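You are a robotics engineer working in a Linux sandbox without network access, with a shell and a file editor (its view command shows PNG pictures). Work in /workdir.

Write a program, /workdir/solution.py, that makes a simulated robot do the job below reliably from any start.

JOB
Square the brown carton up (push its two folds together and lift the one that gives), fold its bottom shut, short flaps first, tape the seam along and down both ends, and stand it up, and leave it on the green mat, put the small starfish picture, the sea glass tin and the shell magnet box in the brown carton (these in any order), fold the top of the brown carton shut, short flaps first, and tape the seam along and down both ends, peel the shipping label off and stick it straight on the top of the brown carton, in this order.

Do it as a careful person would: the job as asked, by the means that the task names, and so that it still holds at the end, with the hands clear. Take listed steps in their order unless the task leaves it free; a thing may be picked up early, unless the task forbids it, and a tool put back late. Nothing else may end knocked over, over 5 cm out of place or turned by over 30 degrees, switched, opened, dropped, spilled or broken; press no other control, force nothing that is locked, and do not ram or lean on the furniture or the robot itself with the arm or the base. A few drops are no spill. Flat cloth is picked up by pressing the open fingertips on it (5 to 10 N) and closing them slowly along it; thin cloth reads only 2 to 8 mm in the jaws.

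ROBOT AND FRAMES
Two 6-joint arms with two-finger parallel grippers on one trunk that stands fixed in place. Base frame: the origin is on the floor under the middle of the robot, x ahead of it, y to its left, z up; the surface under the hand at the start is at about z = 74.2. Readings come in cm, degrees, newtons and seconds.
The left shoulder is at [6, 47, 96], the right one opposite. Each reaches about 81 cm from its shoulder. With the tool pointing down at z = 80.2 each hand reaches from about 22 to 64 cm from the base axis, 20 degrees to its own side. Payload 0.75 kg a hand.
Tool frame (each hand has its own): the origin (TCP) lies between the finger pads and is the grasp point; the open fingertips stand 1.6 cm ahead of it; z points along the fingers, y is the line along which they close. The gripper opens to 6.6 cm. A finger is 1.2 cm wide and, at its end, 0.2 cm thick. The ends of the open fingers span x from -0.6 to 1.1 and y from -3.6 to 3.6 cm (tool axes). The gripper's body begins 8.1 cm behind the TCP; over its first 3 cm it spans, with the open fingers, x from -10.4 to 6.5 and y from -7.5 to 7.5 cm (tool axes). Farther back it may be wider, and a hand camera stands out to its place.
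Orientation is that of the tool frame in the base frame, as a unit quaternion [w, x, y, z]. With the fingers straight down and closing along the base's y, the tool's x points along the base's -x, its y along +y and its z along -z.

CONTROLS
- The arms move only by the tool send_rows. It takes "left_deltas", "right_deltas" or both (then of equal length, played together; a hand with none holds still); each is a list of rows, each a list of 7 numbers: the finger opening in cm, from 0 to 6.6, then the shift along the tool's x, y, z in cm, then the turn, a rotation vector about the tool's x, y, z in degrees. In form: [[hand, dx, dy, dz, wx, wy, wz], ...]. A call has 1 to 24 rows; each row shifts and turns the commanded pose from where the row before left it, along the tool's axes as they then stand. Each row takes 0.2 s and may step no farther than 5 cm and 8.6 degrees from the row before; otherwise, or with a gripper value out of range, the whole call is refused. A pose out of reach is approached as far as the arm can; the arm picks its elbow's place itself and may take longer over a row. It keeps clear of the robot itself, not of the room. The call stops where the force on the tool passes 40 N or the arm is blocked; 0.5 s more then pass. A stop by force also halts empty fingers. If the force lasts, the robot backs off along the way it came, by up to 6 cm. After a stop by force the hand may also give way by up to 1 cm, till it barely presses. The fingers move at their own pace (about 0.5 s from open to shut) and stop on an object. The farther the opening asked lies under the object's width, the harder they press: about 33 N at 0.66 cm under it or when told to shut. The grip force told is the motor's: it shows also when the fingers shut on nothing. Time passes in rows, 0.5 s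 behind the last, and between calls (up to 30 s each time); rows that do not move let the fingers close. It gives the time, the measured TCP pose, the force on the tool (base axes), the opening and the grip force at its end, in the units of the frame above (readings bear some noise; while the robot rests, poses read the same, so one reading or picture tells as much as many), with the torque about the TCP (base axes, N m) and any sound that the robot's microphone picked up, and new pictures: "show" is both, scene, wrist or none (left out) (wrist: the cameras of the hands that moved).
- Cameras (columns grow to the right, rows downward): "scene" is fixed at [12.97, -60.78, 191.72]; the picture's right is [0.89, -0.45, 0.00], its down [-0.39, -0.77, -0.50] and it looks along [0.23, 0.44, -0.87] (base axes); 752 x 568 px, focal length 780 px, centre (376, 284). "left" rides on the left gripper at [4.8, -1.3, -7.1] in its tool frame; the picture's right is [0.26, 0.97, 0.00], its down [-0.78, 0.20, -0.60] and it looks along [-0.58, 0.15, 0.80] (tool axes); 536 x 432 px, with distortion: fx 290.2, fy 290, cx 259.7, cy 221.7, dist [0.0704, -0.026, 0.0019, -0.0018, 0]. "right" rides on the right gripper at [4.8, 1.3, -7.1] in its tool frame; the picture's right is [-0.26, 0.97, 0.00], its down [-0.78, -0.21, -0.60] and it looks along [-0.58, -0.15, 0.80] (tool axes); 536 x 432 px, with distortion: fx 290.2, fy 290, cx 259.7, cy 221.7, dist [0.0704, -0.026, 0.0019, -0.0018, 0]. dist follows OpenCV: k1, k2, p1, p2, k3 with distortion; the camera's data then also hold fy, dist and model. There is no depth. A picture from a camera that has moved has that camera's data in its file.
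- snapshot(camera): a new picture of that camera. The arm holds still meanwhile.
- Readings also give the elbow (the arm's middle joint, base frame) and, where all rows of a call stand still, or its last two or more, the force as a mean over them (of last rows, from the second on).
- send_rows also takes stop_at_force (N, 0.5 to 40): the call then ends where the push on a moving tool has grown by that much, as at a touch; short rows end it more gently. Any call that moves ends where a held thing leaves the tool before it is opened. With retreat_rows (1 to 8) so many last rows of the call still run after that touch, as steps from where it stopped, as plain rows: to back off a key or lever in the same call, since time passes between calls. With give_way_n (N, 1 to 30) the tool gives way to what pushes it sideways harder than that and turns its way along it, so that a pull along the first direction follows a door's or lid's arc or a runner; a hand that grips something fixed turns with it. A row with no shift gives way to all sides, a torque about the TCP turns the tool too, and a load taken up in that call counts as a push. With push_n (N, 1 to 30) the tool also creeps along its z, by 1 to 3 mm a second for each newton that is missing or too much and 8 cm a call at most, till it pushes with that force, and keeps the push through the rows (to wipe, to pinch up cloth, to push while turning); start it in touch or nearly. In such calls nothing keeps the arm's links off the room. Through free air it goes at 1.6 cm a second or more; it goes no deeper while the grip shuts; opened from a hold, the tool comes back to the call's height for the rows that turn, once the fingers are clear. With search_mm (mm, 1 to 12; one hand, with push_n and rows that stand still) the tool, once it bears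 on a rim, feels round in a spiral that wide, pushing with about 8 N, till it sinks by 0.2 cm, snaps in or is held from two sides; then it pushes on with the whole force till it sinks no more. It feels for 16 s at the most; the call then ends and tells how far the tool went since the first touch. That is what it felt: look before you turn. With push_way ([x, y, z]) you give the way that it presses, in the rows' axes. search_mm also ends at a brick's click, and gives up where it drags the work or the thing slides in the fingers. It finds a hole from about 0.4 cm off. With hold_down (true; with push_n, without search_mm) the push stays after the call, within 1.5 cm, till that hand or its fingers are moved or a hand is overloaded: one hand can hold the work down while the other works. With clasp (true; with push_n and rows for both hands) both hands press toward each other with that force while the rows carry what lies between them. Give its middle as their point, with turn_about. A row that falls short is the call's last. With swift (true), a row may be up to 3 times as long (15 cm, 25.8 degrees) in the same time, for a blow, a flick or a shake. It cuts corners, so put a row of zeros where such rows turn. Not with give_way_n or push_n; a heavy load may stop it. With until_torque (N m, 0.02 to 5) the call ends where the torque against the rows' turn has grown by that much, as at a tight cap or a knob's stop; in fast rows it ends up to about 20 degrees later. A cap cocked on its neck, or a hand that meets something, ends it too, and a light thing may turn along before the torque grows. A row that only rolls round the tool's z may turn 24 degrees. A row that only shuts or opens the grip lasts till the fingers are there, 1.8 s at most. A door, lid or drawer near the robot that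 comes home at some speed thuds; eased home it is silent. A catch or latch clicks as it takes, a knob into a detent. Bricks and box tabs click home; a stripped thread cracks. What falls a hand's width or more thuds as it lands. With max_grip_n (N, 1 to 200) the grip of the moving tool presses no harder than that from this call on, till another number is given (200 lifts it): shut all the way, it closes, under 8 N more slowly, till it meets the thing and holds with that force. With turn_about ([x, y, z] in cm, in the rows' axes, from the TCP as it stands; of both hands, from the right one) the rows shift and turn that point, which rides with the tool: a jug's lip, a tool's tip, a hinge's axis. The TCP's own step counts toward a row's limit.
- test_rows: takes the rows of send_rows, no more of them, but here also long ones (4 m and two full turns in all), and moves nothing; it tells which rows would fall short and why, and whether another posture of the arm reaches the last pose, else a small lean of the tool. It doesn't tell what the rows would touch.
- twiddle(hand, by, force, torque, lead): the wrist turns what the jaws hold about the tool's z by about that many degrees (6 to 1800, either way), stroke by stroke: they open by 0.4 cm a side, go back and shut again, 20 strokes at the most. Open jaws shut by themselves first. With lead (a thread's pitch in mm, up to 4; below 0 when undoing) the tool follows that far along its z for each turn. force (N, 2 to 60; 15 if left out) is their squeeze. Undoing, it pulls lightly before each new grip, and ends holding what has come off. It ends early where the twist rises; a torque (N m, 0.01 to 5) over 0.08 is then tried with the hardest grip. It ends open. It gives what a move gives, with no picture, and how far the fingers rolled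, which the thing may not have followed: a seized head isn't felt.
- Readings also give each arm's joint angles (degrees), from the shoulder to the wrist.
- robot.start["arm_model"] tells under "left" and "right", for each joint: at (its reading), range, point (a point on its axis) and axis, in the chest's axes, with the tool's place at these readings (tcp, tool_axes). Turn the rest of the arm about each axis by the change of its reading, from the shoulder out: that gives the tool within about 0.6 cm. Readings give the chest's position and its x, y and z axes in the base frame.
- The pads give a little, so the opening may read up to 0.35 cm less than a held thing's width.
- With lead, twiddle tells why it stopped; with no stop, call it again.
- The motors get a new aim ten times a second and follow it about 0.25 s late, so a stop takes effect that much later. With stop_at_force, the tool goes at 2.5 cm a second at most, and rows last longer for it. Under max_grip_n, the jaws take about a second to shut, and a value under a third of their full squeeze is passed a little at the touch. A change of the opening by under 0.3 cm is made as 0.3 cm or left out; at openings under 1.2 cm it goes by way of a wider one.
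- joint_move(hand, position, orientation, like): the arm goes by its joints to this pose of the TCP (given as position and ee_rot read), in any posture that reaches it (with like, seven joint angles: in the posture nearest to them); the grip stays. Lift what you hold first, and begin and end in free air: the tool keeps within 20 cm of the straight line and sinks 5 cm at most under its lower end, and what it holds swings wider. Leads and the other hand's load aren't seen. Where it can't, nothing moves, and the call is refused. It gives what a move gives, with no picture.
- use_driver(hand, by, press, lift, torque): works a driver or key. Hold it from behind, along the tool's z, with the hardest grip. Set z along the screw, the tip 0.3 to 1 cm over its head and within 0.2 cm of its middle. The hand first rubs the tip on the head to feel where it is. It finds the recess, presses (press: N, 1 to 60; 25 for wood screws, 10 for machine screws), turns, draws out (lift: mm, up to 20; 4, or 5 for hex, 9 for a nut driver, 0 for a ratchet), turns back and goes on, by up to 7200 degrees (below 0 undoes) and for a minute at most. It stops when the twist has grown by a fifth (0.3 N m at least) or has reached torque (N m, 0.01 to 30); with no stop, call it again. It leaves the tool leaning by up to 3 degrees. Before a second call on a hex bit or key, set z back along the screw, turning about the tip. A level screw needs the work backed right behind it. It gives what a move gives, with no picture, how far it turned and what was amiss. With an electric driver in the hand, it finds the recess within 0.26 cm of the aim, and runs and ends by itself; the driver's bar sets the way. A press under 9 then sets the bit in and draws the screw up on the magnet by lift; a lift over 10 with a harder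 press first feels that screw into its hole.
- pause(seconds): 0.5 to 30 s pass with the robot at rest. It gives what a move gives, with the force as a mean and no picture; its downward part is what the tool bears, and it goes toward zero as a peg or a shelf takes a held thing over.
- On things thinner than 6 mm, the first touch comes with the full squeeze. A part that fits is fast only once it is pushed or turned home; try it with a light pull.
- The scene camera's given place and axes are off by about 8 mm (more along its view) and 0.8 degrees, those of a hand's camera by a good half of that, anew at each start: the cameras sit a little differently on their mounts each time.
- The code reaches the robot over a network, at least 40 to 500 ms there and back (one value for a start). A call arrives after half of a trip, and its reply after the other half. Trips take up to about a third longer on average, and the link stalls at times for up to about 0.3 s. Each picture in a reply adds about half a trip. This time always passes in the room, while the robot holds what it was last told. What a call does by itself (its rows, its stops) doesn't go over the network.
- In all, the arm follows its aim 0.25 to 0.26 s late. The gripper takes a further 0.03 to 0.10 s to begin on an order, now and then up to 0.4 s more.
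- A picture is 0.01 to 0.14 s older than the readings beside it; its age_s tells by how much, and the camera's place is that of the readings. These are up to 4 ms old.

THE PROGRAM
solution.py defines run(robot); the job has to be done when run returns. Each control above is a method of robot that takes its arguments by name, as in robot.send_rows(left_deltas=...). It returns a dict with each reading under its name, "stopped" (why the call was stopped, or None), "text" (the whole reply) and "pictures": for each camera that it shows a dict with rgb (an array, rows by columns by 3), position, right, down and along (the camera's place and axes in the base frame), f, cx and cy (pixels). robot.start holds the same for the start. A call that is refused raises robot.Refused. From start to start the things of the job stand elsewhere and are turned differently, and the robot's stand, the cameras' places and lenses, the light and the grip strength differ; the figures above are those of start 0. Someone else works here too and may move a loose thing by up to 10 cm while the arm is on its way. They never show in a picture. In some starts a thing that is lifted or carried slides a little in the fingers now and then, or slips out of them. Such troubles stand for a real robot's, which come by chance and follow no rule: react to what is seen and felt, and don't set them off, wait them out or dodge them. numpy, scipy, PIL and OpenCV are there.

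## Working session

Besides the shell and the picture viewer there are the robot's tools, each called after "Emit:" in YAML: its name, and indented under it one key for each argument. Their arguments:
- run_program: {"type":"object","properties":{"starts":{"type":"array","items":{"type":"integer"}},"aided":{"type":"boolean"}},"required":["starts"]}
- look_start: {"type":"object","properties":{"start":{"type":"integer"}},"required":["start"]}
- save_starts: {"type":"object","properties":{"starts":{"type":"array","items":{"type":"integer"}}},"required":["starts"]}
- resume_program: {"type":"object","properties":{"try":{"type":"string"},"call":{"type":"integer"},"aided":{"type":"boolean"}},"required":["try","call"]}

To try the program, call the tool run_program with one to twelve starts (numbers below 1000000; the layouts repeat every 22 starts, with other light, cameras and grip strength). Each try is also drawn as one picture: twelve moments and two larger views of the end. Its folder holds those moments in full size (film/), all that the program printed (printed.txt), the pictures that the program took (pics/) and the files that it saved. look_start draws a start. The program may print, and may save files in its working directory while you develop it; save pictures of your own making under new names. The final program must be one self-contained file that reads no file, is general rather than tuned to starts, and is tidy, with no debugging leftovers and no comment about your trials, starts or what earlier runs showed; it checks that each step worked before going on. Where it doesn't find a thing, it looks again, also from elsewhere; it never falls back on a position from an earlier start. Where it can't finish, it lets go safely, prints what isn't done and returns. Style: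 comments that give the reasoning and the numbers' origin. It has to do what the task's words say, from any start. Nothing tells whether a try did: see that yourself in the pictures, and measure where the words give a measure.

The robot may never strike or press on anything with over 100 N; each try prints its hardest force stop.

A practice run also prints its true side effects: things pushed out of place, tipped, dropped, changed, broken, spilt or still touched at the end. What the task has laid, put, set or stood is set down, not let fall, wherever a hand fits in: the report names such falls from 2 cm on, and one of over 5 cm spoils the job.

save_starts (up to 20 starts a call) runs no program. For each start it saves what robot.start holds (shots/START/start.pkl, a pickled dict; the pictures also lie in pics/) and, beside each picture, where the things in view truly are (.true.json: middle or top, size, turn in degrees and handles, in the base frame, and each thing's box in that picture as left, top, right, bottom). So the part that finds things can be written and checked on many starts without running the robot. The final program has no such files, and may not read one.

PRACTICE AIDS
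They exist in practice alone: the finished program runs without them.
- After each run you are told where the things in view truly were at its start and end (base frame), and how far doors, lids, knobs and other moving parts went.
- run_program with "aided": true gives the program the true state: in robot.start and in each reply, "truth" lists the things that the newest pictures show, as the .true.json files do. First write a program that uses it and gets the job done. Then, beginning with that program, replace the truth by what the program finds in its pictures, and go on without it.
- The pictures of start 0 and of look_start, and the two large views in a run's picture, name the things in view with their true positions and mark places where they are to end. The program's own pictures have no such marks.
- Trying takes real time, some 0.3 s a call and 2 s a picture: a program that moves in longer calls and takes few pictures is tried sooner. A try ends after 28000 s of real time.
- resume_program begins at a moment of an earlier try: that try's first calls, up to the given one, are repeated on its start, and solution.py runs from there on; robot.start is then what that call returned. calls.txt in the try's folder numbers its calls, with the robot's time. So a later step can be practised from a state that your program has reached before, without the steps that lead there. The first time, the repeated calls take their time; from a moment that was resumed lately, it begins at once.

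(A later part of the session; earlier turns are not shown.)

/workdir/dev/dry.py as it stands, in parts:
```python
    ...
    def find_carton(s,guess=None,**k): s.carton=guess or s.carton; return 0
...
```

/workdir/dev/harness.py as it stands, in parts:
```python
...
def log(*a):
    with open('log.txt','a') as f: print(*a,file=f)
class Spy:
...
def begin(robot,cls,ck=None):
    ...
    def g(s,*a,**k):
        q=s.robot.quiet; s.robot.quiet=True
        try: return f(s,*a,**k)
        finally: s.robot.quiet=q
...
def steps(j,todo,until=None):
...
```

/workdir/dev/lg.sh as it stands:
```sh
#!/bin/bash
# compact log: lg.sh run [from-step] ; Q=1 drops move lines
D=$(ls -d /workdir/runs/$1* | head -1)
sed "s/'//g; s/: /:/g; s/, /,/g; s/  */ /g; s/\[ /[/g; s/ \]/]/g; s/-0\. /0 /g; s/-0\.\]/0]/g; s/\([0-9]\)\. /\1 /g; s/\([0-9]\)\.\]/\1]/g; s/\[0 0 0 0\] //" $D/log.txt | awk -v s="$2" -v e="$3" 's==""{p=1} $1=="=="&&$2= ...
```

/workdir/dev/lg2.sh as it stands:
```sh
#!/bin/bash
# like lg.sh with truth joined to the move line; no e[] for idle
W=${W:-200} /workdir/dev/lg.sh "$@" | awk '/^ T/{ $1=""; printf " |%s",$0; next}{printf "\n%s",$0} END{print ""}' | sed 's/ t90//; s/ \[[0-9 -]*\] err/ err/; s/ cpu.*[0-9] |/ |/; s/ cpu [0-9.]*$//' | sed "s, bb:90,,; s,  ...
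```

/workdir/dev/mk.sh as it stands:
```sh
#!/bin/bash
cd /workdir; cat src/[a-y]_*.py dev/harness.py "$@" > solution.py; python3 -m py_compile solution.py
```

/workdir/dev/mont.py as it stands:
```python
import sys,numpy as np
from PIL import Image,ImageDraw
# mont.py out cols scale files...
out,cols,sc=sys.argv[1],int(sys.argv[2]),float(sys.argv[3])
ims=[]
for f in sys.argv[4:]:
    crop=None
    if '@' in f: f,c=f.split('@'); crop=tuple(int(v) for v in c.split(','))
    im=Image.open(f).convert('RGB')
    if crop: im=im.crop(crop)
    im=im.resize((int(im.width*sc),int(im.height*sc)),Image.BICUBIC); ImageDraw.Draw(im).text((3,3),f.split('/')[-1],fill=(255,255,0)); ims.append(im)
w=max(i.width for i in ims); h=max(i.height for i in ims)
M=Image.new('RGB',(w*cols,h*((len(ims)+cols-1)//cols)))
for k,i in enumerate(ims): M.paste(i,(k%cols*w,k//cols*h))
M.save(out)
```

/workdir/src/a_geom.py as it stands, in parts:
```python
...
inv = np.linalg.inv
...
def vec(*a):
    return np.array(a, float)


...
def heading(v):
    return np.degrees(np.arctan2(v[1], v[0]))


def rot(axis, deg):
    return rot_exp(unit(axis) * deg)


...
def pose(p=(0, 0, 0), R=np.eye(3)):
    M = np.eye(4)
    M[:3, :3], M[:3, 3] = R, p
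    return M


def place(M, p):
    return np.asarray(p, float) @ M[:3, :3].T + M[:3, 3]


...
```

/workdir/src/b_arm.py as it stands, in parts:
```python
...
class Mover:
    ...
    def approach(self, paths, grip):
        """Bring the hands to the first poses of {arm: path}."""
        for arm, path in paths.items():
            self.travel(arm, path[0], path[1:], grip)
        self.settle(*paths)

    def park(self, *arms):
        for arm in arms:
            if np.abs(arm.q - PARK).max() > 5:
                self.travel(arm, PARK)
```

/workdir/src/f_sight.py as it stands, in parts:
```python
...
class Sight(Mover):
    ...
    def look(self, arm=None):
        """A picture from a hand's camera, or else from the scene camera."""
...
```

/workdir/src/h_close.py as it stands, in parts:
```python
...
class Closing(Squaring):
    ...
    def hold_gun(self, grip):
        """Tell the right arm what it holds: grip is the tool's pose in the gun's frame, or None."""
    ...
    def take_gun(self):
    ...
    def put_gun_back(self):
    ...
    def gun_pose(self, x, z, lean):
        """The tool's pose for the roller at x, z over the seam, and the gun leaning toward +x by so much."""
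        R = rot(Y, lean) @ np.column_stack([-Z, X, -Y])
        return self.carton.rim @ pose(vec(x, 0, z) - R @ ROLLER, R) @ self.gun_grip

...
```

Emit:
resume_program:
  try: "060_start15"
  call: 368
  aided: true

```text
start 15: the program ran to its end; ended at 1245 s after 186 calls; force stops 0; side effects: order carton back top is still touched; order carton front top is still touched; order gun is still touched; order gun does not stay where it was left; picture: runs/063_start15/film.png
truly, at the start (base frame, cm): brown carton middle [44.1, -5.3, 74.4], turned -108.0 degrees; green mat top [47.8, -6.5, 74.2], turned -90.0 degrees; small starfish picture middle [44.9, 22.7, 75.6], turned -11.0 degrees; brown carton inside top [40.1, -4.0, 82.0], turned -108.0 degrees; sea glass tin middle [34.0, 24.7, 75.8], turned -68.0 degrees; shell magnet box middle [43.9, 32.1, 75.6], turned 165.0 degrees; shipping label middle [58.0, 25.9, 81.5], turned -56.0 degrees; brown carton front bottom flap middle [35.9, -2.6, 74.4], turned to 0.0 degrees (shut 90.0, open 0.0); brown carton left bottom flap middle [37.3, 0.6, 75.0], turned to 0.0 degrees (shut 90.0, open 0.0); brown carton back bottom flap middle [31.3, -16.9, 75.3], turned to 0.0 degrees (shut 90.0, open 0.0); brown carton left wall middle [45.2, -1.9, 75.0], turned to 2.0 degrees (shut 90.0, open 0.0); brown carton back wall middle [39.5, -19.5, 75.3], turned to 178.0 degrees (shut 90.0, open 0.0); brown carton front top flap middle [52.3, -7.9, 74.4], turned to 0.0 degrees (shut 90.0, open 0.0); brown carton left top flap middle [53.0, -4.4, 75.0], turned to 0.0 degrees (shut 90.0, open 0.0); brown carton back top flap middle [47.7, -22.2, 75.3], turned to 0.0 degrees (shut 90.0, open 0.0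); label feeder middle [60.1, 27.3, 77.7], turned -56.0 degrees
truly, at the end (base frame, cm): brown carton middle [49.8, 1.1, 79.2], turned -51.0 degrees; sea glass tin middle [43.9, -3.5, 76.3], turned 141.0 degrees; shipping label middle [58.0, 25.9, 81.5], turned -56.0 degrees; brown carton left top flap middle [39.2, 1.9, 83.6], turned to 90.0 degrees (shut 90.0, open 0.0); blue tape gun middle [61.8, -24.7, 85.8], turned 120.0 degrees; brown carton left wall middle [36.7, 4.8, 79.2], turned to 89.6 degrees (shut 90.0, open 0.0); brown carton front top flap middle [46.8, -1.3, 84.0], turned to 90.3 degrees (shut 90.0, open 0.0); brown carton back top flap middle [40.9, -6.3, 84.0], turned to 90.3 degrees (shut 90.0, open 0.0); brown carton left bottom flap middle [39.2, 1.9, 74.7], turned to 89.7 degrees (shut 90.0, open 0.0); brown carton back wall middle [37.9, -8.7, 79.2], turned to 90.4 degrees (shut 90.0, open 0.0); brown carton right top flap middle [48.5, -9.5, 83.6], turned to 90.0 degrees (shut 90.0, open 0.0); carton leaflet middle [79.5, -8.7, 87.3], turned -96.0 degrees; label feeder middle [60.1, 27.3, 77.7], turned -56.0 degrees
truly, parts that move: brown carton front bottom flap turns from 90 (shut) to 0 (open) degrees: 0 at the start, 0 to 90.2 on the way, 90 at the end; brown carton left bottom flap turns from 90 (shut) to 0 (open) degrees: 0 at the start, 0 to 89.9 on the way, 89.7 at the end; brown carton back bottom flap turns from 90 (shut) to 0 (open) degrees: 0 at the start, 0 to 90.1 on the way, 90 at the end; brown carton left wall turns from 90 (shut) to 0 (open) degrees: 2 at the start, 2 to 89.6 on the way, 89.6 at the end; brown carton back wall turns from 90 (shut) to 0 (open) degrees: 178 at the start, 90.4 to 178 on the way, 90.4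 at the end; brown carton front top flap turns from 90 (shut) to 0 (open) degrees: 0 at the start, -112.6 to 90.3 on the way, 90.3 at the end; brown carton left top flap turns from 90 (shut) to 0 (open) degrees: 0 at the start, -1.3 to 135.7 on the way, 90 at the end; brown carton back top flap turns from 90 (shut) to 0 (open) degrees: 0 at the start, -104.6 to 90.3 on the way, 90.3 at the end
```

```bash
cd /workdir; dev/lg2.sh 063 | awk '/== load/{s=1} /== fold2/{s=0} !s' | cut -c1-190 | head -100
```

```text
resumed /workdir/runs/060_start15/ck_368.pkl spread 0.3
== spread call 368 t 817
 carton [41.7 -4.2] turn -75.7 skew 90 err [-0.1 -0.4] turn -0.7 skew 1 agree 0.98 misfit 811 | C[49.2,-1.7,79.2] y-75
378 l[48.8 -1.2 94.5] e[0.2 0.2 0.3] F[1 -2 0] g4.5 r[34.9 -6.7 94.2] e[0.1 0.2 0] F[0 1 0] g4.5
379 l[48.9 -1.2 90.1] e[0.2 0.2 0.4] F[0 0 1] g4.5 r[34.8 -6.7 89.7] e[0 0.3 0] F[1 1 1] g4.5
383 l[48.9 -1.3 89.8] e[0.2 0.1 0.1] F[-3 3 1] g0.31 r[34.9 -6.8 90.1] e[0.1 0.2 0.4] F[0 -1 0] g0.31 | bt:2 ft:2 C[49.2,-1.7,79.2] y-75
384 l[49.3 3.5 89.8] e[0.1 -0.1 0.1] F[3 -4 0] g0.31 r[34.6 0.4 90.1] e[0 0 0.4] F[-2 -3 0] g0.31 | bt:2 ft:2 C[49.5,3.0,79.2] y-85
385 l[50.9 3 89.8] e[-0.8 -0.8 0.4] F[-12 0 4] g0.7 r[33 -0.1 89.8] e[1 -0.2 0.5] F[11 4 -2] g0.74 | bt:-13 ft:-12 C[49.6,2.5,79.2] y-86
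386 l[53.4 3.5 89] e[-0.5 -0.6 0.6] F[-11 2 5] g1.7 r[30.6 -0.1 89.1] e[0.8 -0.1 0.7] F[8 4 1] g1.5 | bt:-36 ft:-35 C[49.6,2.6,79.2] y-86
387 l[55.8 4 86.8] e[0.3 -0.2 1.1] F[3 -5 6] g3.1 r[27.9 -0.1 86] e[-0.3 0.1 0.4] F[-5 -5 6] g3.2 | bt:-79 ft:-69 C[49.8,2.8,79.2] y-86
388 l[54.2 4.1 83.9] e[0.5 0.1 0.4] F[-2 2 6] g0 r[29.8 0.2 83.9] e[-0.2 0.2 0.4] F[-1 2 6] g0 | bt:-97 ft:-99 C[49.9,2.9,79.2] y-86
389 l[54.1 4.2 83.5] e[0.4 0.2 0.1] F[2 0 5] g0 r[29.8 0.1 83.6] e[-0.2 0.2 0.2] F[-1 1 5] g0 | bt:-100 ft:-103 C[49.9,2.9,79.2] y-86
392 l[48.3 3.6 89.2] e[-0.2 0 -0.4] F[5 -4 -1] g0 r[35.5 0.2 89.9] e[0.3 -0.2 0.2] F[-4 -3 1] g0 | bt:-62 ft:-67 C[49.6,2.9,79.2] y-84
393 l[48.2 3.7 95.1] e[-0.3 0.1 -0.5] F[0 0 -2] g0 r[35.5 0.1 95.6] e[0.3 -0.3 -0.1] F[-1 0 -2] g0
 carton [42.1 1.7] turn -83.6 skew 90 err [0.1 -0.3] turn 0.4 skew 1 agree 0.98 misfit 1581 | C[49.6,2.9,79.2] y-84
== fold2 call 468 t 1049
 carton [42.1 1.6] turn -84.0 skew 90 err [0.1 -0.4] turn -0.0 skew 1 agree 0.90 misfit 2529 | bt:-62 ft:-67 C[49.6,2.9,79.2] y-84
477 l[38.8 12.4 94.2] e[0.1 0 0.1] F[4 -4 0] g4.5 r[45.6 -9.1 93.9] e[0 0.1 -0.3] F[4 3 1] g4.5
478 l[38.8 12.4 90.1] e[0.1 0 0.4] F[1 0 2] g4.5 r[45.6 -9.1 89.8] e[0 0.2 0.1] F[0 0 1] g4.5
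482 l[38.8 12.3 89.8] e[0.1 -0.1 0.1] F[0 0 1] g0.4 r[45.5 -9.3 89.5] e[-0.1 -0.1 -0.2] F[-2 -2 1] g0.31 | bt:-62 ft:-67 lt:2 C[49.6,2.8,79.2] y-84
483 l[35.3 3.5 89.8] e[0.1 0.2 0.1] F[1 -1 -1] g0.31 r[52.5 -11.5 89.5] e[0 -0.2 -0.2] F[-4 -4 -2] g0.31 | bt:-62 ft:-67 C[49.7,0.9,79.2] y-52
484 l[36.7 1.6 89.6] e[-0.1 0.3 0.2] F[-8 10 0] g0.79 r[51.7 -10.2 89.3] e[0.8 -0.9 0] F[6 -6 6] g0.79 | bt:-62 ft:-67 lt:17 rt:15 C[49.9,0.9,79.2] y-51
485 l[38.1 -0.4 88.7] e[0 0.1 0.3] F[-6 7 1] g1.5 r[50.1 -8.1 88.4] e[0.5 -0.5 0] F[4 -4 5] g1.6 | bt:-62 ft:-67 lt:40 rt:39 C[49.7,1.0,79.2] y-51
486 l[39.2 -1.8 86.3] e[0.1 -0.1 0.6] F[3 -5 4] g3.2 r[48.5 -6.3 85.6] e[-0.1 0.1 0] F[2 2 5] g3.2 | bt:-62 ft:-67 lt:70 rt:77 C[49.7,1.0,79.2] y-50
487 l[38.1 -0.3 84] e[0.1 0 0.5] F[-3 1 4] g0 r[49.4 -7.7 83.1] e[-0.3 0 -0.3] F[0 0 4] g0 | bt:-62 ft:-67 lt:91 rt:99 C[49.7,1.0,79.2] y-50
488 l[37.4 0.7 80.8] e[0.2 -0.1 0.5] F[7 -9 2] g0 r[50.4 -8.8 80.2] e[-0.1 0 -0.1] F[-4 2 5] g0 | ft:-67 lt:135 rt:138 C[49.7,1.0,79.2] y-50
493 l[37.4 0.5 87.6] e[-0.1 0.2 -0.9] F[-3 4 0] g0 r[50.1 -8.5 87.9] e[-0.1 -0.2 -0.5] F[0 0 -2] g0 | bt:-62 ft:-67 lt:82 rt:84 C[49.7,1.0,79.2] y-50
494 l[37.4 0.5 93.2] e[-0.1 0.2 -1.3] F[0 1 -1] g0 r[50.2 -8.3 93.9] e[0 0 -0.6] F[0 0 -1] g0
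 carton [44.0 -4.3] turn -50.1 skew 90 err [0.1 -0.3] turn -0.1 skew 1 agree 0.93 misfit 3504 | bt:-62 ft:-67 lt:82 rt:84 C[49.7,1.0,79.2] y-50
501 l[57.1 6.7 84.1] e[0.1 0.1 -0.1] F[6 -2 -1] g0 r[31 -15 84] e[0 0.1 -0.2] F[1 3 -2] g0
502 l[50.9 1.6 89] e[-0.2 0 -0.2] F[7 -1 -1] g0 r[37 -10.2 88.7] e[0 -0.1 -0.5] F[-4 -2 -1] g0 | bt:-32 ft:4 lt:82 rt:84 C[49.2,0.7,79.1] y-48 t81
503 l[49.1 0.1 88.8] e[1.4 1.3 0.1] F[10 5 1] g0 r[40.2 -7.3 88.8] e[-0.2 0 0.1] F[-11 -10 6] g0 | bt:28 ft:22 lt:83 rt:84 C[50.2,1.4,79.2] y-52
504 l[45.8 -2.5 84.5] e[0.3 0.5 0] F[0 0 6] g0 r[42.5 -5.5 84.5] e[0 0 0] F[-6 -7 9] g0 | bt:90 ft:90 lt:90 rt:90 C[49.8,1.2,79.2] y-51
505 r[42.6 -5.5 84.4] e[0.1 0 -0.1] F[-4 -4 10] g0
 carton [44.0 -4.1] turn -50.0 skew 90 err [0.0 -0.5] turn 1.0 skew 0 (stale) agree 0.98 misfit 796 | bt:90 ft:90 lt:90 rt:90
508 l[47.6 -0.9 93.3] e[-0.2 0.1 -0.2] F[0 -1 -2] g0 | bt:90 ft:41 lt:90 rt:90
509 l[40 2.7 91.8] e[0 0.3 -0.2] F[3 -3 -1] g6.6
511 l[40.1 2.1 87.7] e[0 -0.3 0.7] F[1 -2 2] g6.6 | bt:90 ft:50 lt:90 rt:90
512 l[39.3 2.2 84.6] e[0.2 0.6 0.2] F[-1 7 20] g6.6 | bt:90 ft:90 lt:90 rt:90
513 r[39.5 -8.2 89] e[0.1 -0.1 -0.5] F[1 2 -2] g0
== gun2 call 513 t 1167
 spot tape gun 0.88 [45.7 -45.7] 5 err [-0.2 -0.1] 2
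 spot tape gun 0.92 [45.6 -45.7] 4 err [-0.3 -0.1] 1
523 r[42.7 -47.5 78.2] e[0 0 0.1] F[1 0 2] g5
524 r[42.8 -47.5 75.1] e[0 0.1 0] F[0 0 2] g5
525 r[42.7 -47.5 75] e[0 0.1 0] F[0 -1 4] g2.2
526 r[60 -48.5 90.2] e[-0.2 0 -0.7] F[-1 0 -8] g2.2 | bt:90 ft:90 lt:90 rt:90 G[0.4 0.3 -0.2] tw0,-4
== tape2 call 526 t 1199
 carton [43.9 -4.1] turn -50.7 skew 90 err [0.0 -0.4] turn 0.3 skew 0 agree 0.98 misfit 1284 | bt:90 ft:90 lt:90 rt:90 C[49.8,1.1,79.2] y-51 G[20.9 15.7 4.0] tw100,-103
533 r[53.4 -15.8 79.1] e[0.1 -0.2 0.1] F[2 -1 -2] g2.2 | bt:90 ft:90 lt:90 rt:90 C[49.8,1.1,79.2] y-51 G[0.6 -0.2 -0.5] tw1,-6
537 r[52.8 -14.9 78.7] e[0 0.1 -0.3] F[4 0 -7] g2.2 | bt:90 ft:90 lt:90 rt:90 C[49.8,1.1,79.2] y-51 G[0.6 -0.2 -0.6] tw1,-6
538 r[52.6 -14.5 78.8] e[0 0.2 -0.2] F[4 1 -7] g2.2 | bt:90 ft:90 lt:90 rt:90 C[49.8,1.1,79.2] y-51 G[0.7 -0.2 -0.6] tw0,-6
539 r[52.4 -14.3 78.8] e[0 0.1 -0.2] F[4 0 -7] g2.2 | bt:90 ft:90 lt:90 rt:90 C[49.8,1.1,79.2] y-51 G[0.7 -0.2 -0.6] tw1,-6
540 r[52.2 -14 78.9] e[0 0.1 -0.1] F[4 0 -7] g2.2 | bt:90 ft:90 lt:90 rt:90 C[49.8,1.1,79.2] y-51 G[0.6 -0.1 -0.5] tw1,-6
541 r[52.2 -14 78.8] e[0.2 -0.1 -0.2] F[4 -1 -5] g2.2 | bt:90 ft:90 lt:90 rt:90 C[49.8,1.1,79.2] y-51 G[0.6 -0.2 -0.5] tw0,-6
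542 r[52.3 -13.9 78.8] e[0.5 -0.3 -0.1] F[5 -1 -7] g2.2 | bt:90 ft:90 lt:90 rt:90 C[49.8,1.1,79.2] y-51 G[0.6 -0.1 -0.5] tw1,-6
543 r[52.1 -13.9 78.7] e[-0.1 0.2 -0.3] F[4 -5 -6] g2.2 | bt:90 ft:90 lt:90 rt:90 C[49.8,1.1,79.2] y-51 G[0.6 -0.2 -0.5] tw1,-6
544 r[52 -13.7 79.8] e[-0.1 0.3 -0.2] F[3 -4 -6] g2.2 | bt:90 ft:90 lt:90 rt:90 C[49.8,1.1,79.2] y-51 G[0.7 -0.0 -0.6] tw3,-6
545 r[52 -13.7 83.8] e[-0.1 0.3 0.1] F[4 -4 -7] g2.2 | bt:90 ft:90 lt:90 rt:90 C[49.8,1.1,79.2] y-51 G[0.6 0.1 -0.6] tw3,-6
546 r[53.2 -14.8 79.7] e[0.4 0 0.8] F[0 0 -3] g2.2 | bt:90 ft:90 lt:90 rt:90 C[49.8,1.1,79.2] y-51 G[0.7 -0.0 -0.5] tw3,-6
547 r[52 -13.6 79.3] e[-0.1 0.5 0.4] F[5 -3 -5] g2.2 | bt:90 ft:90 lt:90 rt:90 C[49.8,1.1,79.2] y-51 G[0.6 -0.1 -0.6] tw3,-6
548 r[51.8 -13.5 79.8] e[-0.3 0.6 -0.1] F[3 -3 -7] g2.2 | bt:90 ft:90 lt:90 rt:90 C[49.8,1.1,79.2] y-51 G[0.7 0.0 -0.6] tw4,-6
549 r[51.8 -13.5 83.6] e[-0.3 0.6 -0.1] F[3 -4 -8] g2.3 | bt:90 ft:90 lt:90 rt:90 C[49.8,1.1,79.2] y-51 G[0.6 0.2 -0.5] tw5,-6
550 r[53 -14.8 79.7] e[0.3 0.1 0.7] F[1 0 -4] g2.3 | bt:90 ft:90 lt:90 rt:90 C[49.8,1.1,79.2] y-51 G[0.5 0.1 -0.5] tw5,-6
551 r[51.5 -13.3 79] e[-0.6 0.7 0.1] F[7 -5 -6] g2.3 | bt:90 ft:90 lt:90 rt:90 C[49.8,1.1,79.2] y-51 G[0.5 0.1 -0.6] tw5,-6
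552 r[51.4 -13.3 79.7] e[-0.7 0.8 -0.3] F[4 -4 -7] g2.3 | bt:90 ft:90 lt:90 rt:90 C[49.8,1.1,79.2] y-51 G[0.5 0.2 -0.5] tw6,-6
553 r[51.7 -13.4 83.8] e[-0.4 0.7 0.1] F[4 -5 -7] g2.3 | bt:90 ft:90 lt:90 rt:90 C[49.8,1.1,79.2] y-51 G[0.6 0.2 -0.5] tw6,-6
554 r[53 -14.8 79.7] e[0.3 0.1 0.7] F[1 0 -4] g2.3 | bt:90 ft:90 lt:90 rt:90 C[49.8,1.1,79.2] y-51 G[0.5 0.1 -0.5] tw6,-6
Traceback (most recent call last):
 File "solution.py",line 1734,in steps
 f()
 File "solution.py",line 1410,in tape_seam
 raise Trouble("the tape does not stick")
<run_path>.Trouble:the tape does not stick
```

```bash
cd /workdir; ls runs/063_start15 runs/063_start15/film | head -40; ls runs/063_start15/pics | tail -8; dev/lg2.sh 053 | awk '/== gun/{s=1} /== back/{s=0} s' | cut -c1-170 | head -40
```

```text
runs/063_start15:
calls.txt
ck_368.pkl
ck_399.pkl
ck_468.pkl
ck_513.pkl
ck_526.pkl
film
film.png
log.txt
looks.pkl
pics
printed.txt
solution.py

runs/063_start15/film:
00_817s.png
01_817s.png
02_838s.png
03_899s.png
04_944s.png
05_984s.png
06_1029s.png
07_1069s.png
08_1132s.png
09_1154s.png
10_1210s.png
11_1245s.png
566_scene.json
566_scene.png
576_right.json
576_right.png
581_right.json
581_right.png
591_scene.json
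591_scene.png
```

View /workdir/runs/063_start15/film.png

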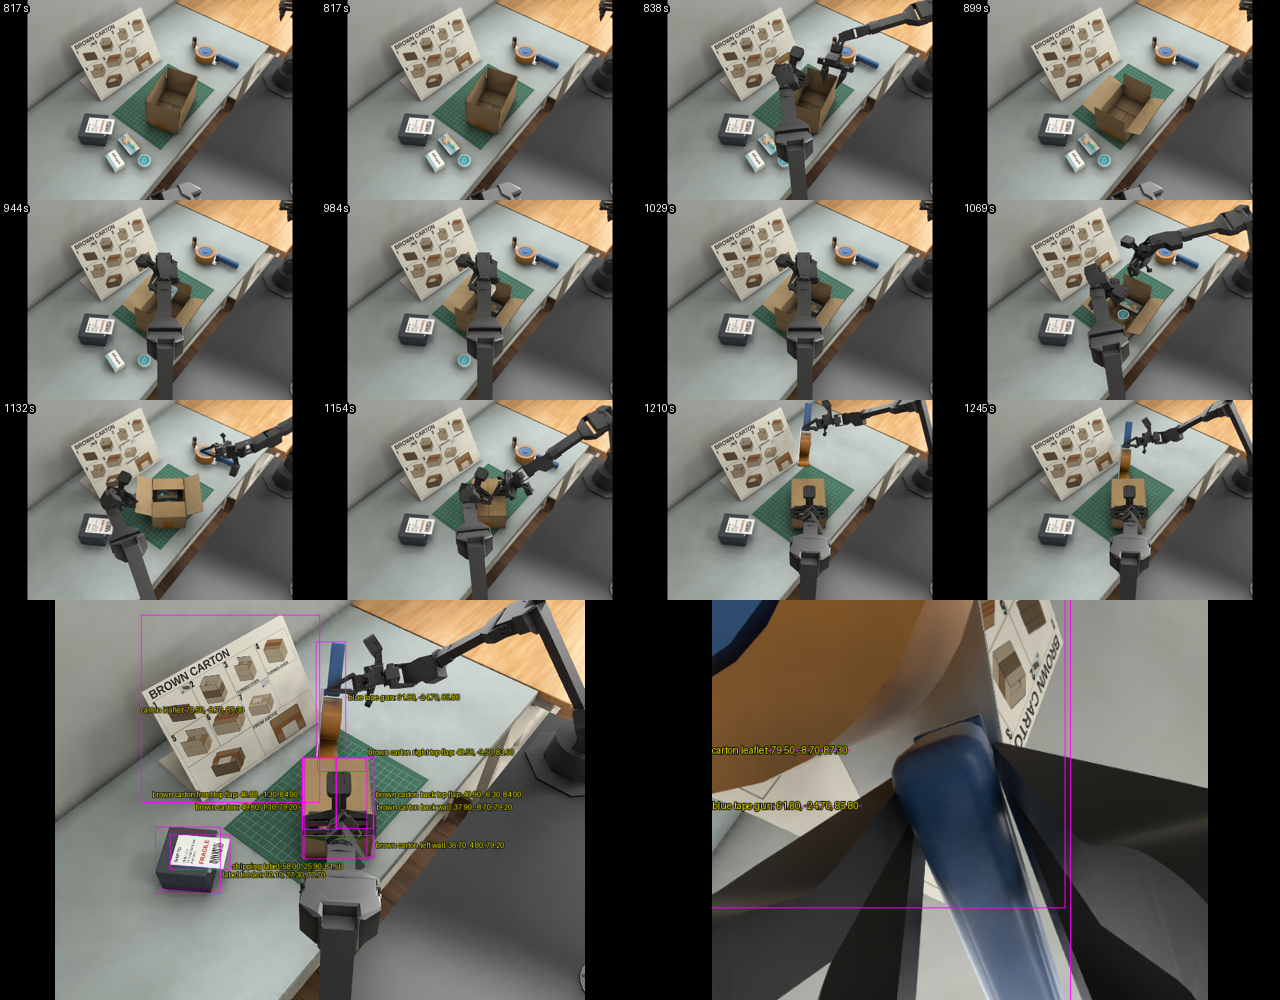

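```bash
cd /workdir; cat dev/lg.sh; grep -n "==" runs/053_start15/log.txt; dev/lg2.sh 053 | cut -c1-170 | head -34; python3 dev/mont.py tmp/m.png 3 2 runs/063_start15/film/10_1210s.png@330,0,560,330 runs/063_start15/film/11_1245s.png@330,0,560,330 runs/063_start15/pics/581_right.png@150,0,380,330; ls runs/053_start15/film runs/050_start15/pics | tail -22
```

```text
#!/bin/bash
# compact log: lg.sh run [from-step] ; Q=1 drops move lines
D=$(ls -d /workdir/runs/$1* | head -1)
sed "s/'//g; s/: /:/g; s/, /,/g; s/  */ /g; s/\[ /[/g; s/ \]/]/g; s/-0\. /0 /g; s/-0\.\]/0]/g; s/\([0-9]\)\. /\1 /g; s/\([0-9]\)\.\]/\1]/g; s/\[0 0 0 0\] //" $D/log.txt | awk -v s="$2" -v e="$3" 's==""{p=1} $1=="=="&&$2==s{p=1} p; e!=""&&$1=="=="&&$2==e{exit}' | { if [ -n "$Q" ]; then grep -v '^[0-9]* [lr]\['; else cat; fi; } | cut -c1-${W:-170}
2:== tape call 245 t 548
97:== back call 304 t 676
107:== turn call 321 t 716

resumed /workdir/runs/050_start15/ck_245.pkl tape 0.0
== tape call 245 t 548
 carton [43.8 -4.1] turn -48.9 skew 90 err [0.2 -0.2] turn -0.9 skew 1 agree 0.98 misfit 852 | bt:-2 C[37.9,-9.0,86.6] y-48 G[77.5 24.6 -89.9] tw-150,124
257 r[53.5 -15.1 87.4] e[-0.1 0.2 1] F[0 0 -3] g2.2 | bt:-2 C[37.9,-9.0,86.6] y-48 G[0.4 -0.3 -0.1] tw-0,0
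261 r[53.4 -14.8 86.1] e[0.3 -0.1 -0.3] F[5 0 -6] g2.2 | bt:-2 C[37.9,-9.0,86.6] y-48 G[0.4 -0.3 -0.2] tw1,-0
262 r[53.1 -14.5 86.1] e[0.3 -0.1 -0.3] F[4 0 -6] g2.2 | bt:-2 C[37.9,-9.0,86.6] y-48 G[0.4 -0.3 -0.1] tw0,0
263 r[52.9 -14.3 86.1] e[0.3 -0.1 -0.3] F[5 1 -7] g2.2 | bt:-2 C[37.9,-9.0,86.6] y-48 G[0.4 -0.2 -0.1] tw1,-0
264 r[52.5 -14.1 86.1] e[0.1 -0.2 -0.3] F[4 1 -7] g2.2 | bt:-2 C[37.9,-9.0,86.6] y-48 G[0.4 -0.3 -0.1] tw0,0
265 r[52.3 -13.9 86.1] e[0.2 -0.2 -0.3] F[4 1 -7] g2.2 | bt:-2 C[37.9,-9.0,86.6] y-48 G[0.4 -0.2 -0.2] tw1,-0
266 r[52.2 -13.7 86.1] e[0.3 -0.3 -0.3] F[4 0 -6] g2.2 | bt:-2 C[37.9,-9.0,86.6] y-48 G[0.4 -0.3 -0.1] tw0,-0
267 r[52.3 -13.6 86] e[0.6 -0.5 -0.4] F[6 -1 -6] g2.2 | bt:-2 C[37.9,-9.0,86.6] y-48 G[0.4 -0.2 -0.2] tw1,-0
268 r[52 -13.7 85.8] e[0 -0.2 -0.6] F[5 -3 -6] g2.2 | bt:-2 C[37.9,-9.0,86.6] y-48 G[0.4 -0.2 -0.2] tw1,-1
269 r[52 -13.5 87.1] e[0 0 -0.3] F[2 -4 -6] g2.2 | bt:-2 C[37.9,-9.0,86.6] y-48 G[0.4 -0.1 -0.1] tw2,-0
270 !! heard:rip,rip
270 r[52.1 -13.5 91.1] e[0.1 0.1 0] F[4 -4 -8] g2.2 | bt:-2 C[37.9,-9.0,86.6] y-48 G[0.4 -0.1 -0.2] tw2,-0
271 r[51.8 -12.9 92.7] e[-0.2 0.7 0.8] F[1 0 -7] g2.2
272 r[51.6 -12.8 93.7] e[-0.3 0.6 0.7] F[5 1 -6] g2.2 | bt:-2 C[37.9,-9.0,86.6] y-48 G[0.4 -0.1 -0.1] tw2,-0
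273 r[50.8 -12 93] e[-0.3 0.5 0] F[4 1 -4] g2.2 | bt:-2 C[37.9,-9.0,86.6] y-48 G[0.4 -0.2 -0.1] tw1,-0
274 !! heard:rip
274 r[50.1 -11.2 93] e[-0.3 0.4 0.3] F[4 1 0] g2.2 | bt:-2 C[37.9,-9.0,86.6] y-48 G[0.4 -0.2 -0.1] tw-0,-0
275 !! heard:rip,rip,rip
275 r[44.3 -4.7 92.9] e[-0.5 0.6 0.1] F[3 1 1] g2.2 | bt:-2 C[37.9,-9.0,86.6] y-48 G[0.3 -0.2 -0.1] tw1,-0
276 !! heard:rip
276 r[43.2 -3.5 92.9] e[-0.6 0.6 0.2] F[3 1 1] g2.2 | bt:-2 C[37.9,-9.0,86.6] y-48 G[0.3 -0.2 -0.1] tw0,-0
277 r[43.3 -3.6 93] e[-0.5 0.5 0.2] F[0 3 0] g2.2 | bt:-2 C[37.9,-9.0,86.6] y-48 G[0.4 -0.2 -0.1] tw-1,-0
278 l[39.1 1.8 92.5] e[0 0.2 -0.1] F[0 0 -1] g6.6 | bt:-2 C[37.9,-9.0,86.6] y-48 G[0.4 -0.1 -0.1] tw-0,0
279 l[36.5 4.5 98.6] e[0 -0.1 0] F[2 -2 0] g6.6 | bt:-2 C[38.0,-8.9,86.6] y-48 G[0.3 -0.1 -0.1] tw-0,-1
280 l[48 -0.5 95.8] e[0.1 0 0.4] F[-4 3 -1] g2.2 | C[38.0,-8.9,86.6] y-48 G[0.3 -0.0 -0.1] tw0,-0
282 l[47.9 -0.7 92] e[-0.1 -0.1 0.2] F[1 0 1] g0
283 l[47.8 -0.9 92] e[-0.1 -0.4 0.2] F[2 -1 21] g0 | C[38.0,-8.9,86.6] y-48 G[0.3 -0.1 -0.0] tw-0,0
 carton [43.9 -4.1] turn -47.6 skew 90 err [0.2 -0.2] turn 0.4 skew 1 agree 0.97 misfit 2731 | C[38.0,-8.9,86.6] y-48 G[0.3 -0.0 0.1] tw0,0
286 !! heard:rip,rip
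286 r[39.4 0.8 92.9] e[-0.2 0.3 0.3] F[-1 -2 2] g2.2 | C[38.1,-8.8,86.6] y-48 G[0.3 -0.2 -0.1] tw-1,-0
281_right.json
281_right.png
298_scene.json
298_scene.png
300_right.json
300_right.png
325_scene.json
325_scene.png

runs/053_start15/film:
00_545s.png
01_569s.png
02_599s.png
03_659s.png
04_694s.png
05_716s.png
06_755s.png
07_762s.png
08_775s.png
09_795s.png
10_815s.png
11_840s.png
```

View /workdir/tmp/m.png

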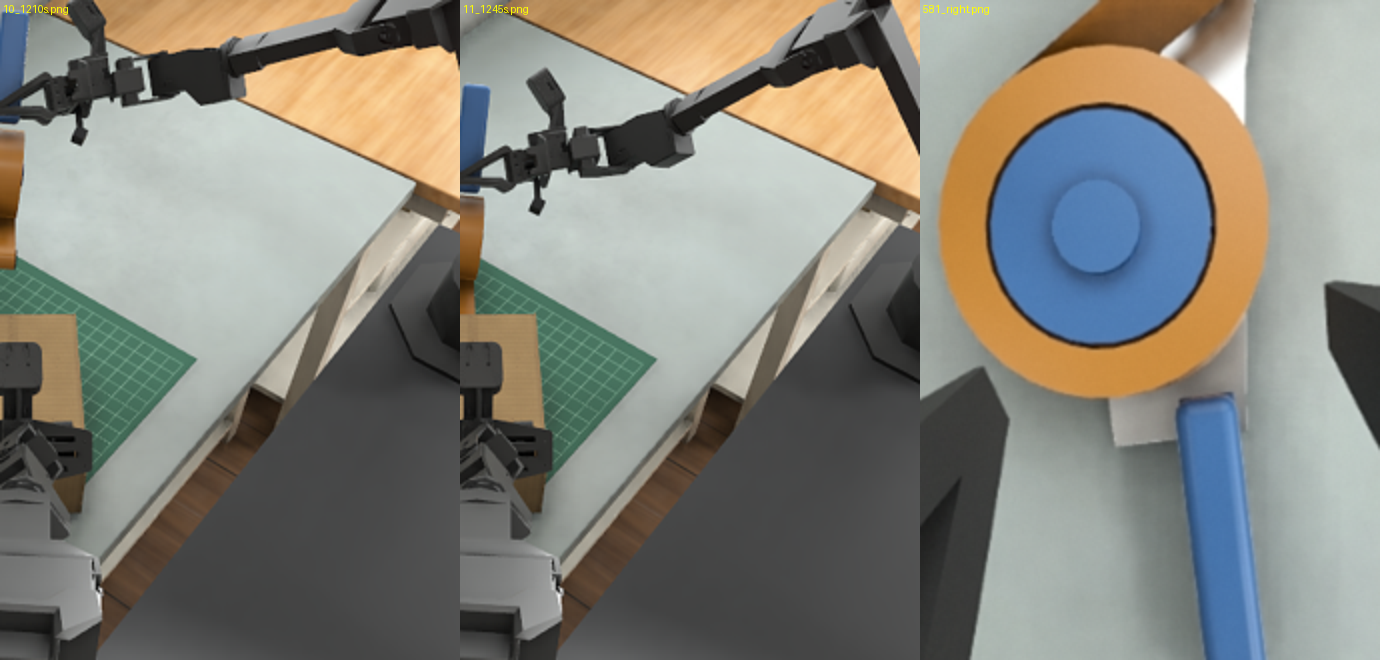

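```bash
cd /workdir
cat > dev/z1.py <<'E'
def true_gun(j):
    j.look(); g=j.robot.tr['blue tape gun']; h=g['handles'][0]; h=h['at'] if isinstance(h,dict) else h
    G=inv(j.gun_grip@inv(j.right.read)); a,b=place(inv(G),vec(*g['centre'])),place(inv(G),vec(*h)); d=a-b
    T=pose(a,rot(Y,-heading((d[0],d[2]))))@pose((0,0,-76.9)); log('true gun',a,heading((d[0],d[2])),g); return inv(T)@j.gun_grip
def run(robot):
    j=begin(robot,Loading,'063'); L,R=j.arms
    def gun():
        f=j.hold_gun
        def h(g): j.look(R); f(g)
        j.hold_gun=h; j.take_gun(); del j.hold_gun; j.look(R); true_gun(j)
    def show():
        for lean in (75,45):
            j.approach({R:[j.gun_pose(12,8,lean)]},0); j.look(R); g=true_gun(j)
        j.hold_gun(g)
    def back(): j.put_gun_back(); j.park(R,L); j.find_carton()
    steps(j,[('gun2',gun),('show',show),('tape2',j.tape_seam),('back2',back)])
E
dev/mk.sh dev/z1.py
```

```text
(no output)
```

Emit:
resume_program:
  try: "063_start15"
  call: 513
  aided: true

```text
start 15: the program ran to its end; ended at 1330 s after 85 calls; force stops 0; side effects: order gun is still touched; picture: runs/064_start15/film.png
truly, at the start (base frame, cm): brown carton middle [44.1, -5.3, 74.4], turned -108.0 degrees; green mat top [47.8, -6.5, 74.2], turned -90.0 degrees; small starfish picture middle [44.9, 22.7, 75.6], turned -11.0 degrees; brown carton inside top [40.1, -4.0, 82.0], turned -108.0 degrees; sea glass tin middle [34.0, 24.7, 75.8], turned -68.0 degrees; shell magnet box middle [43.9, 32.1, 75.6], turned 165.0 degrees; shipping label middle [58.0, 25.9, 81.5], turned -56.0 degrees; brown carton front bottom flap middle [35.9, -2.6, 74.4], turned to 0.0 degrees (shut 90.0, open 0.0); brown carton left bottom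 flap middle [37.3, 0.6, 75.0], turned to 0.0 degrees (shut 90.0, open 0.0); brown carton back bottom flap middle [31.3, -16.9, 75.3], turned to 0.0 degrees (shut 90.0, open 0.0); brown carton left wall middle [45.2, -1.9, 75.0], turned to 2.0 degrees (shut 90.0, open 0.0); brown carton back wall middle [39.5, -19.5, 75.3], turned to 178.0 degrees (shut 90.0, open 0.0); brown carton front top flap middle [52.3, -7.9, 74.4], turned to 0.0 degrees (shut 90.0, open 0.0); brown carton left top flap middle [53.0, -4.4, 75.0], turned to 0.0 degrees (shut 90.0, open 0.0); brown carton back top flap middle [47.7, -22.2, 75.3], turned to 0.0 degrees (shut 90.0, open 0.0); label feeder middle [60.1, 27.3, 77.7], turned -56.0 degrees
truly, at the end (base frame, cm): brown carton middle [49.8, 1.0, 79.2], turned -52.0 degrees; shipping label middle [58.0, 25.9, 81.5], turned -56.0 degrees; blue tape gun middle [32.3, 10.9, 98.2], turned -67.0 degrees; brown carton front top flap middle [46.8, -1.4, 84.0], turned to 90.3 degrees (shut 90.0, open 0.0); brown carton left top flap middle [39.2, 2.0, 83.6], turned to 90.0 degrees (shut 90.0, open 0.0); brown carton left wall middle [36.9, 4.9, 79.2], turned to 89.6 degrees (shut 90.0, open 0.0); brown carton back top flap middle [40.8, -6.3, 84.0], turned to 90.1 degrees (shut 90.0, open 0.0); brown carton right top flap middle [48.4, -9.6, 83.6], turned to 90.0 degrees (shut 90.0, open 0.0); brown carton back wall middle [37.8, -8.6, 79.2], turned to 90.4 degrees (shut 90.0, open 0.0); label feeder middle [60.1, 27.3, 77.7], turned -56.0 degrees; carton leaflet middle [79.5, -8.7, 87.3], turned -96.0 degrees
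truly, parts that move: brown carton front bottom flap turns from 90 (shut) to 0 (open) degrees: 0 at the start, 0 to 90.2 on the way, 90 at the end; brown carton left bottom flap turns from 90 (shut) to 0 (open) degrees: 0 at the start, 0 to 89.9 on the way, 89.7 at the end; brown carton back bottom flap turns from 90 (shut) to 0 (open) degrees: 0 at the start, 0 to 90.1 on the way, 90 at the end; brown carton left wall turns from 90 (shut) to 0 (open) degrees: 2 at the start, 2 to 89.7 on the way, 89.6 at the end; brown carton back wall turns from 90 (shut) to 0 (open) degrees: 178 at the start, 90.3 to 178 on the way, 90.4 at the end; brown carton front top flap turns from 90 (shut) to 0 (open) degrees: 0 at the start, -112.6 to 90.3 on the way, 90.3 at the end; brown carton left top flap turns from 90 (shut) to 0 (open) degrees: 0 at the start, -0.8 to 135.7 on the way, 90 at the end; brown carton back top flap turns from 90 (shut) to 0 (open) degrees: 0 at the start, -104.6 to 90.3 on the way, 90.1 at the end
```

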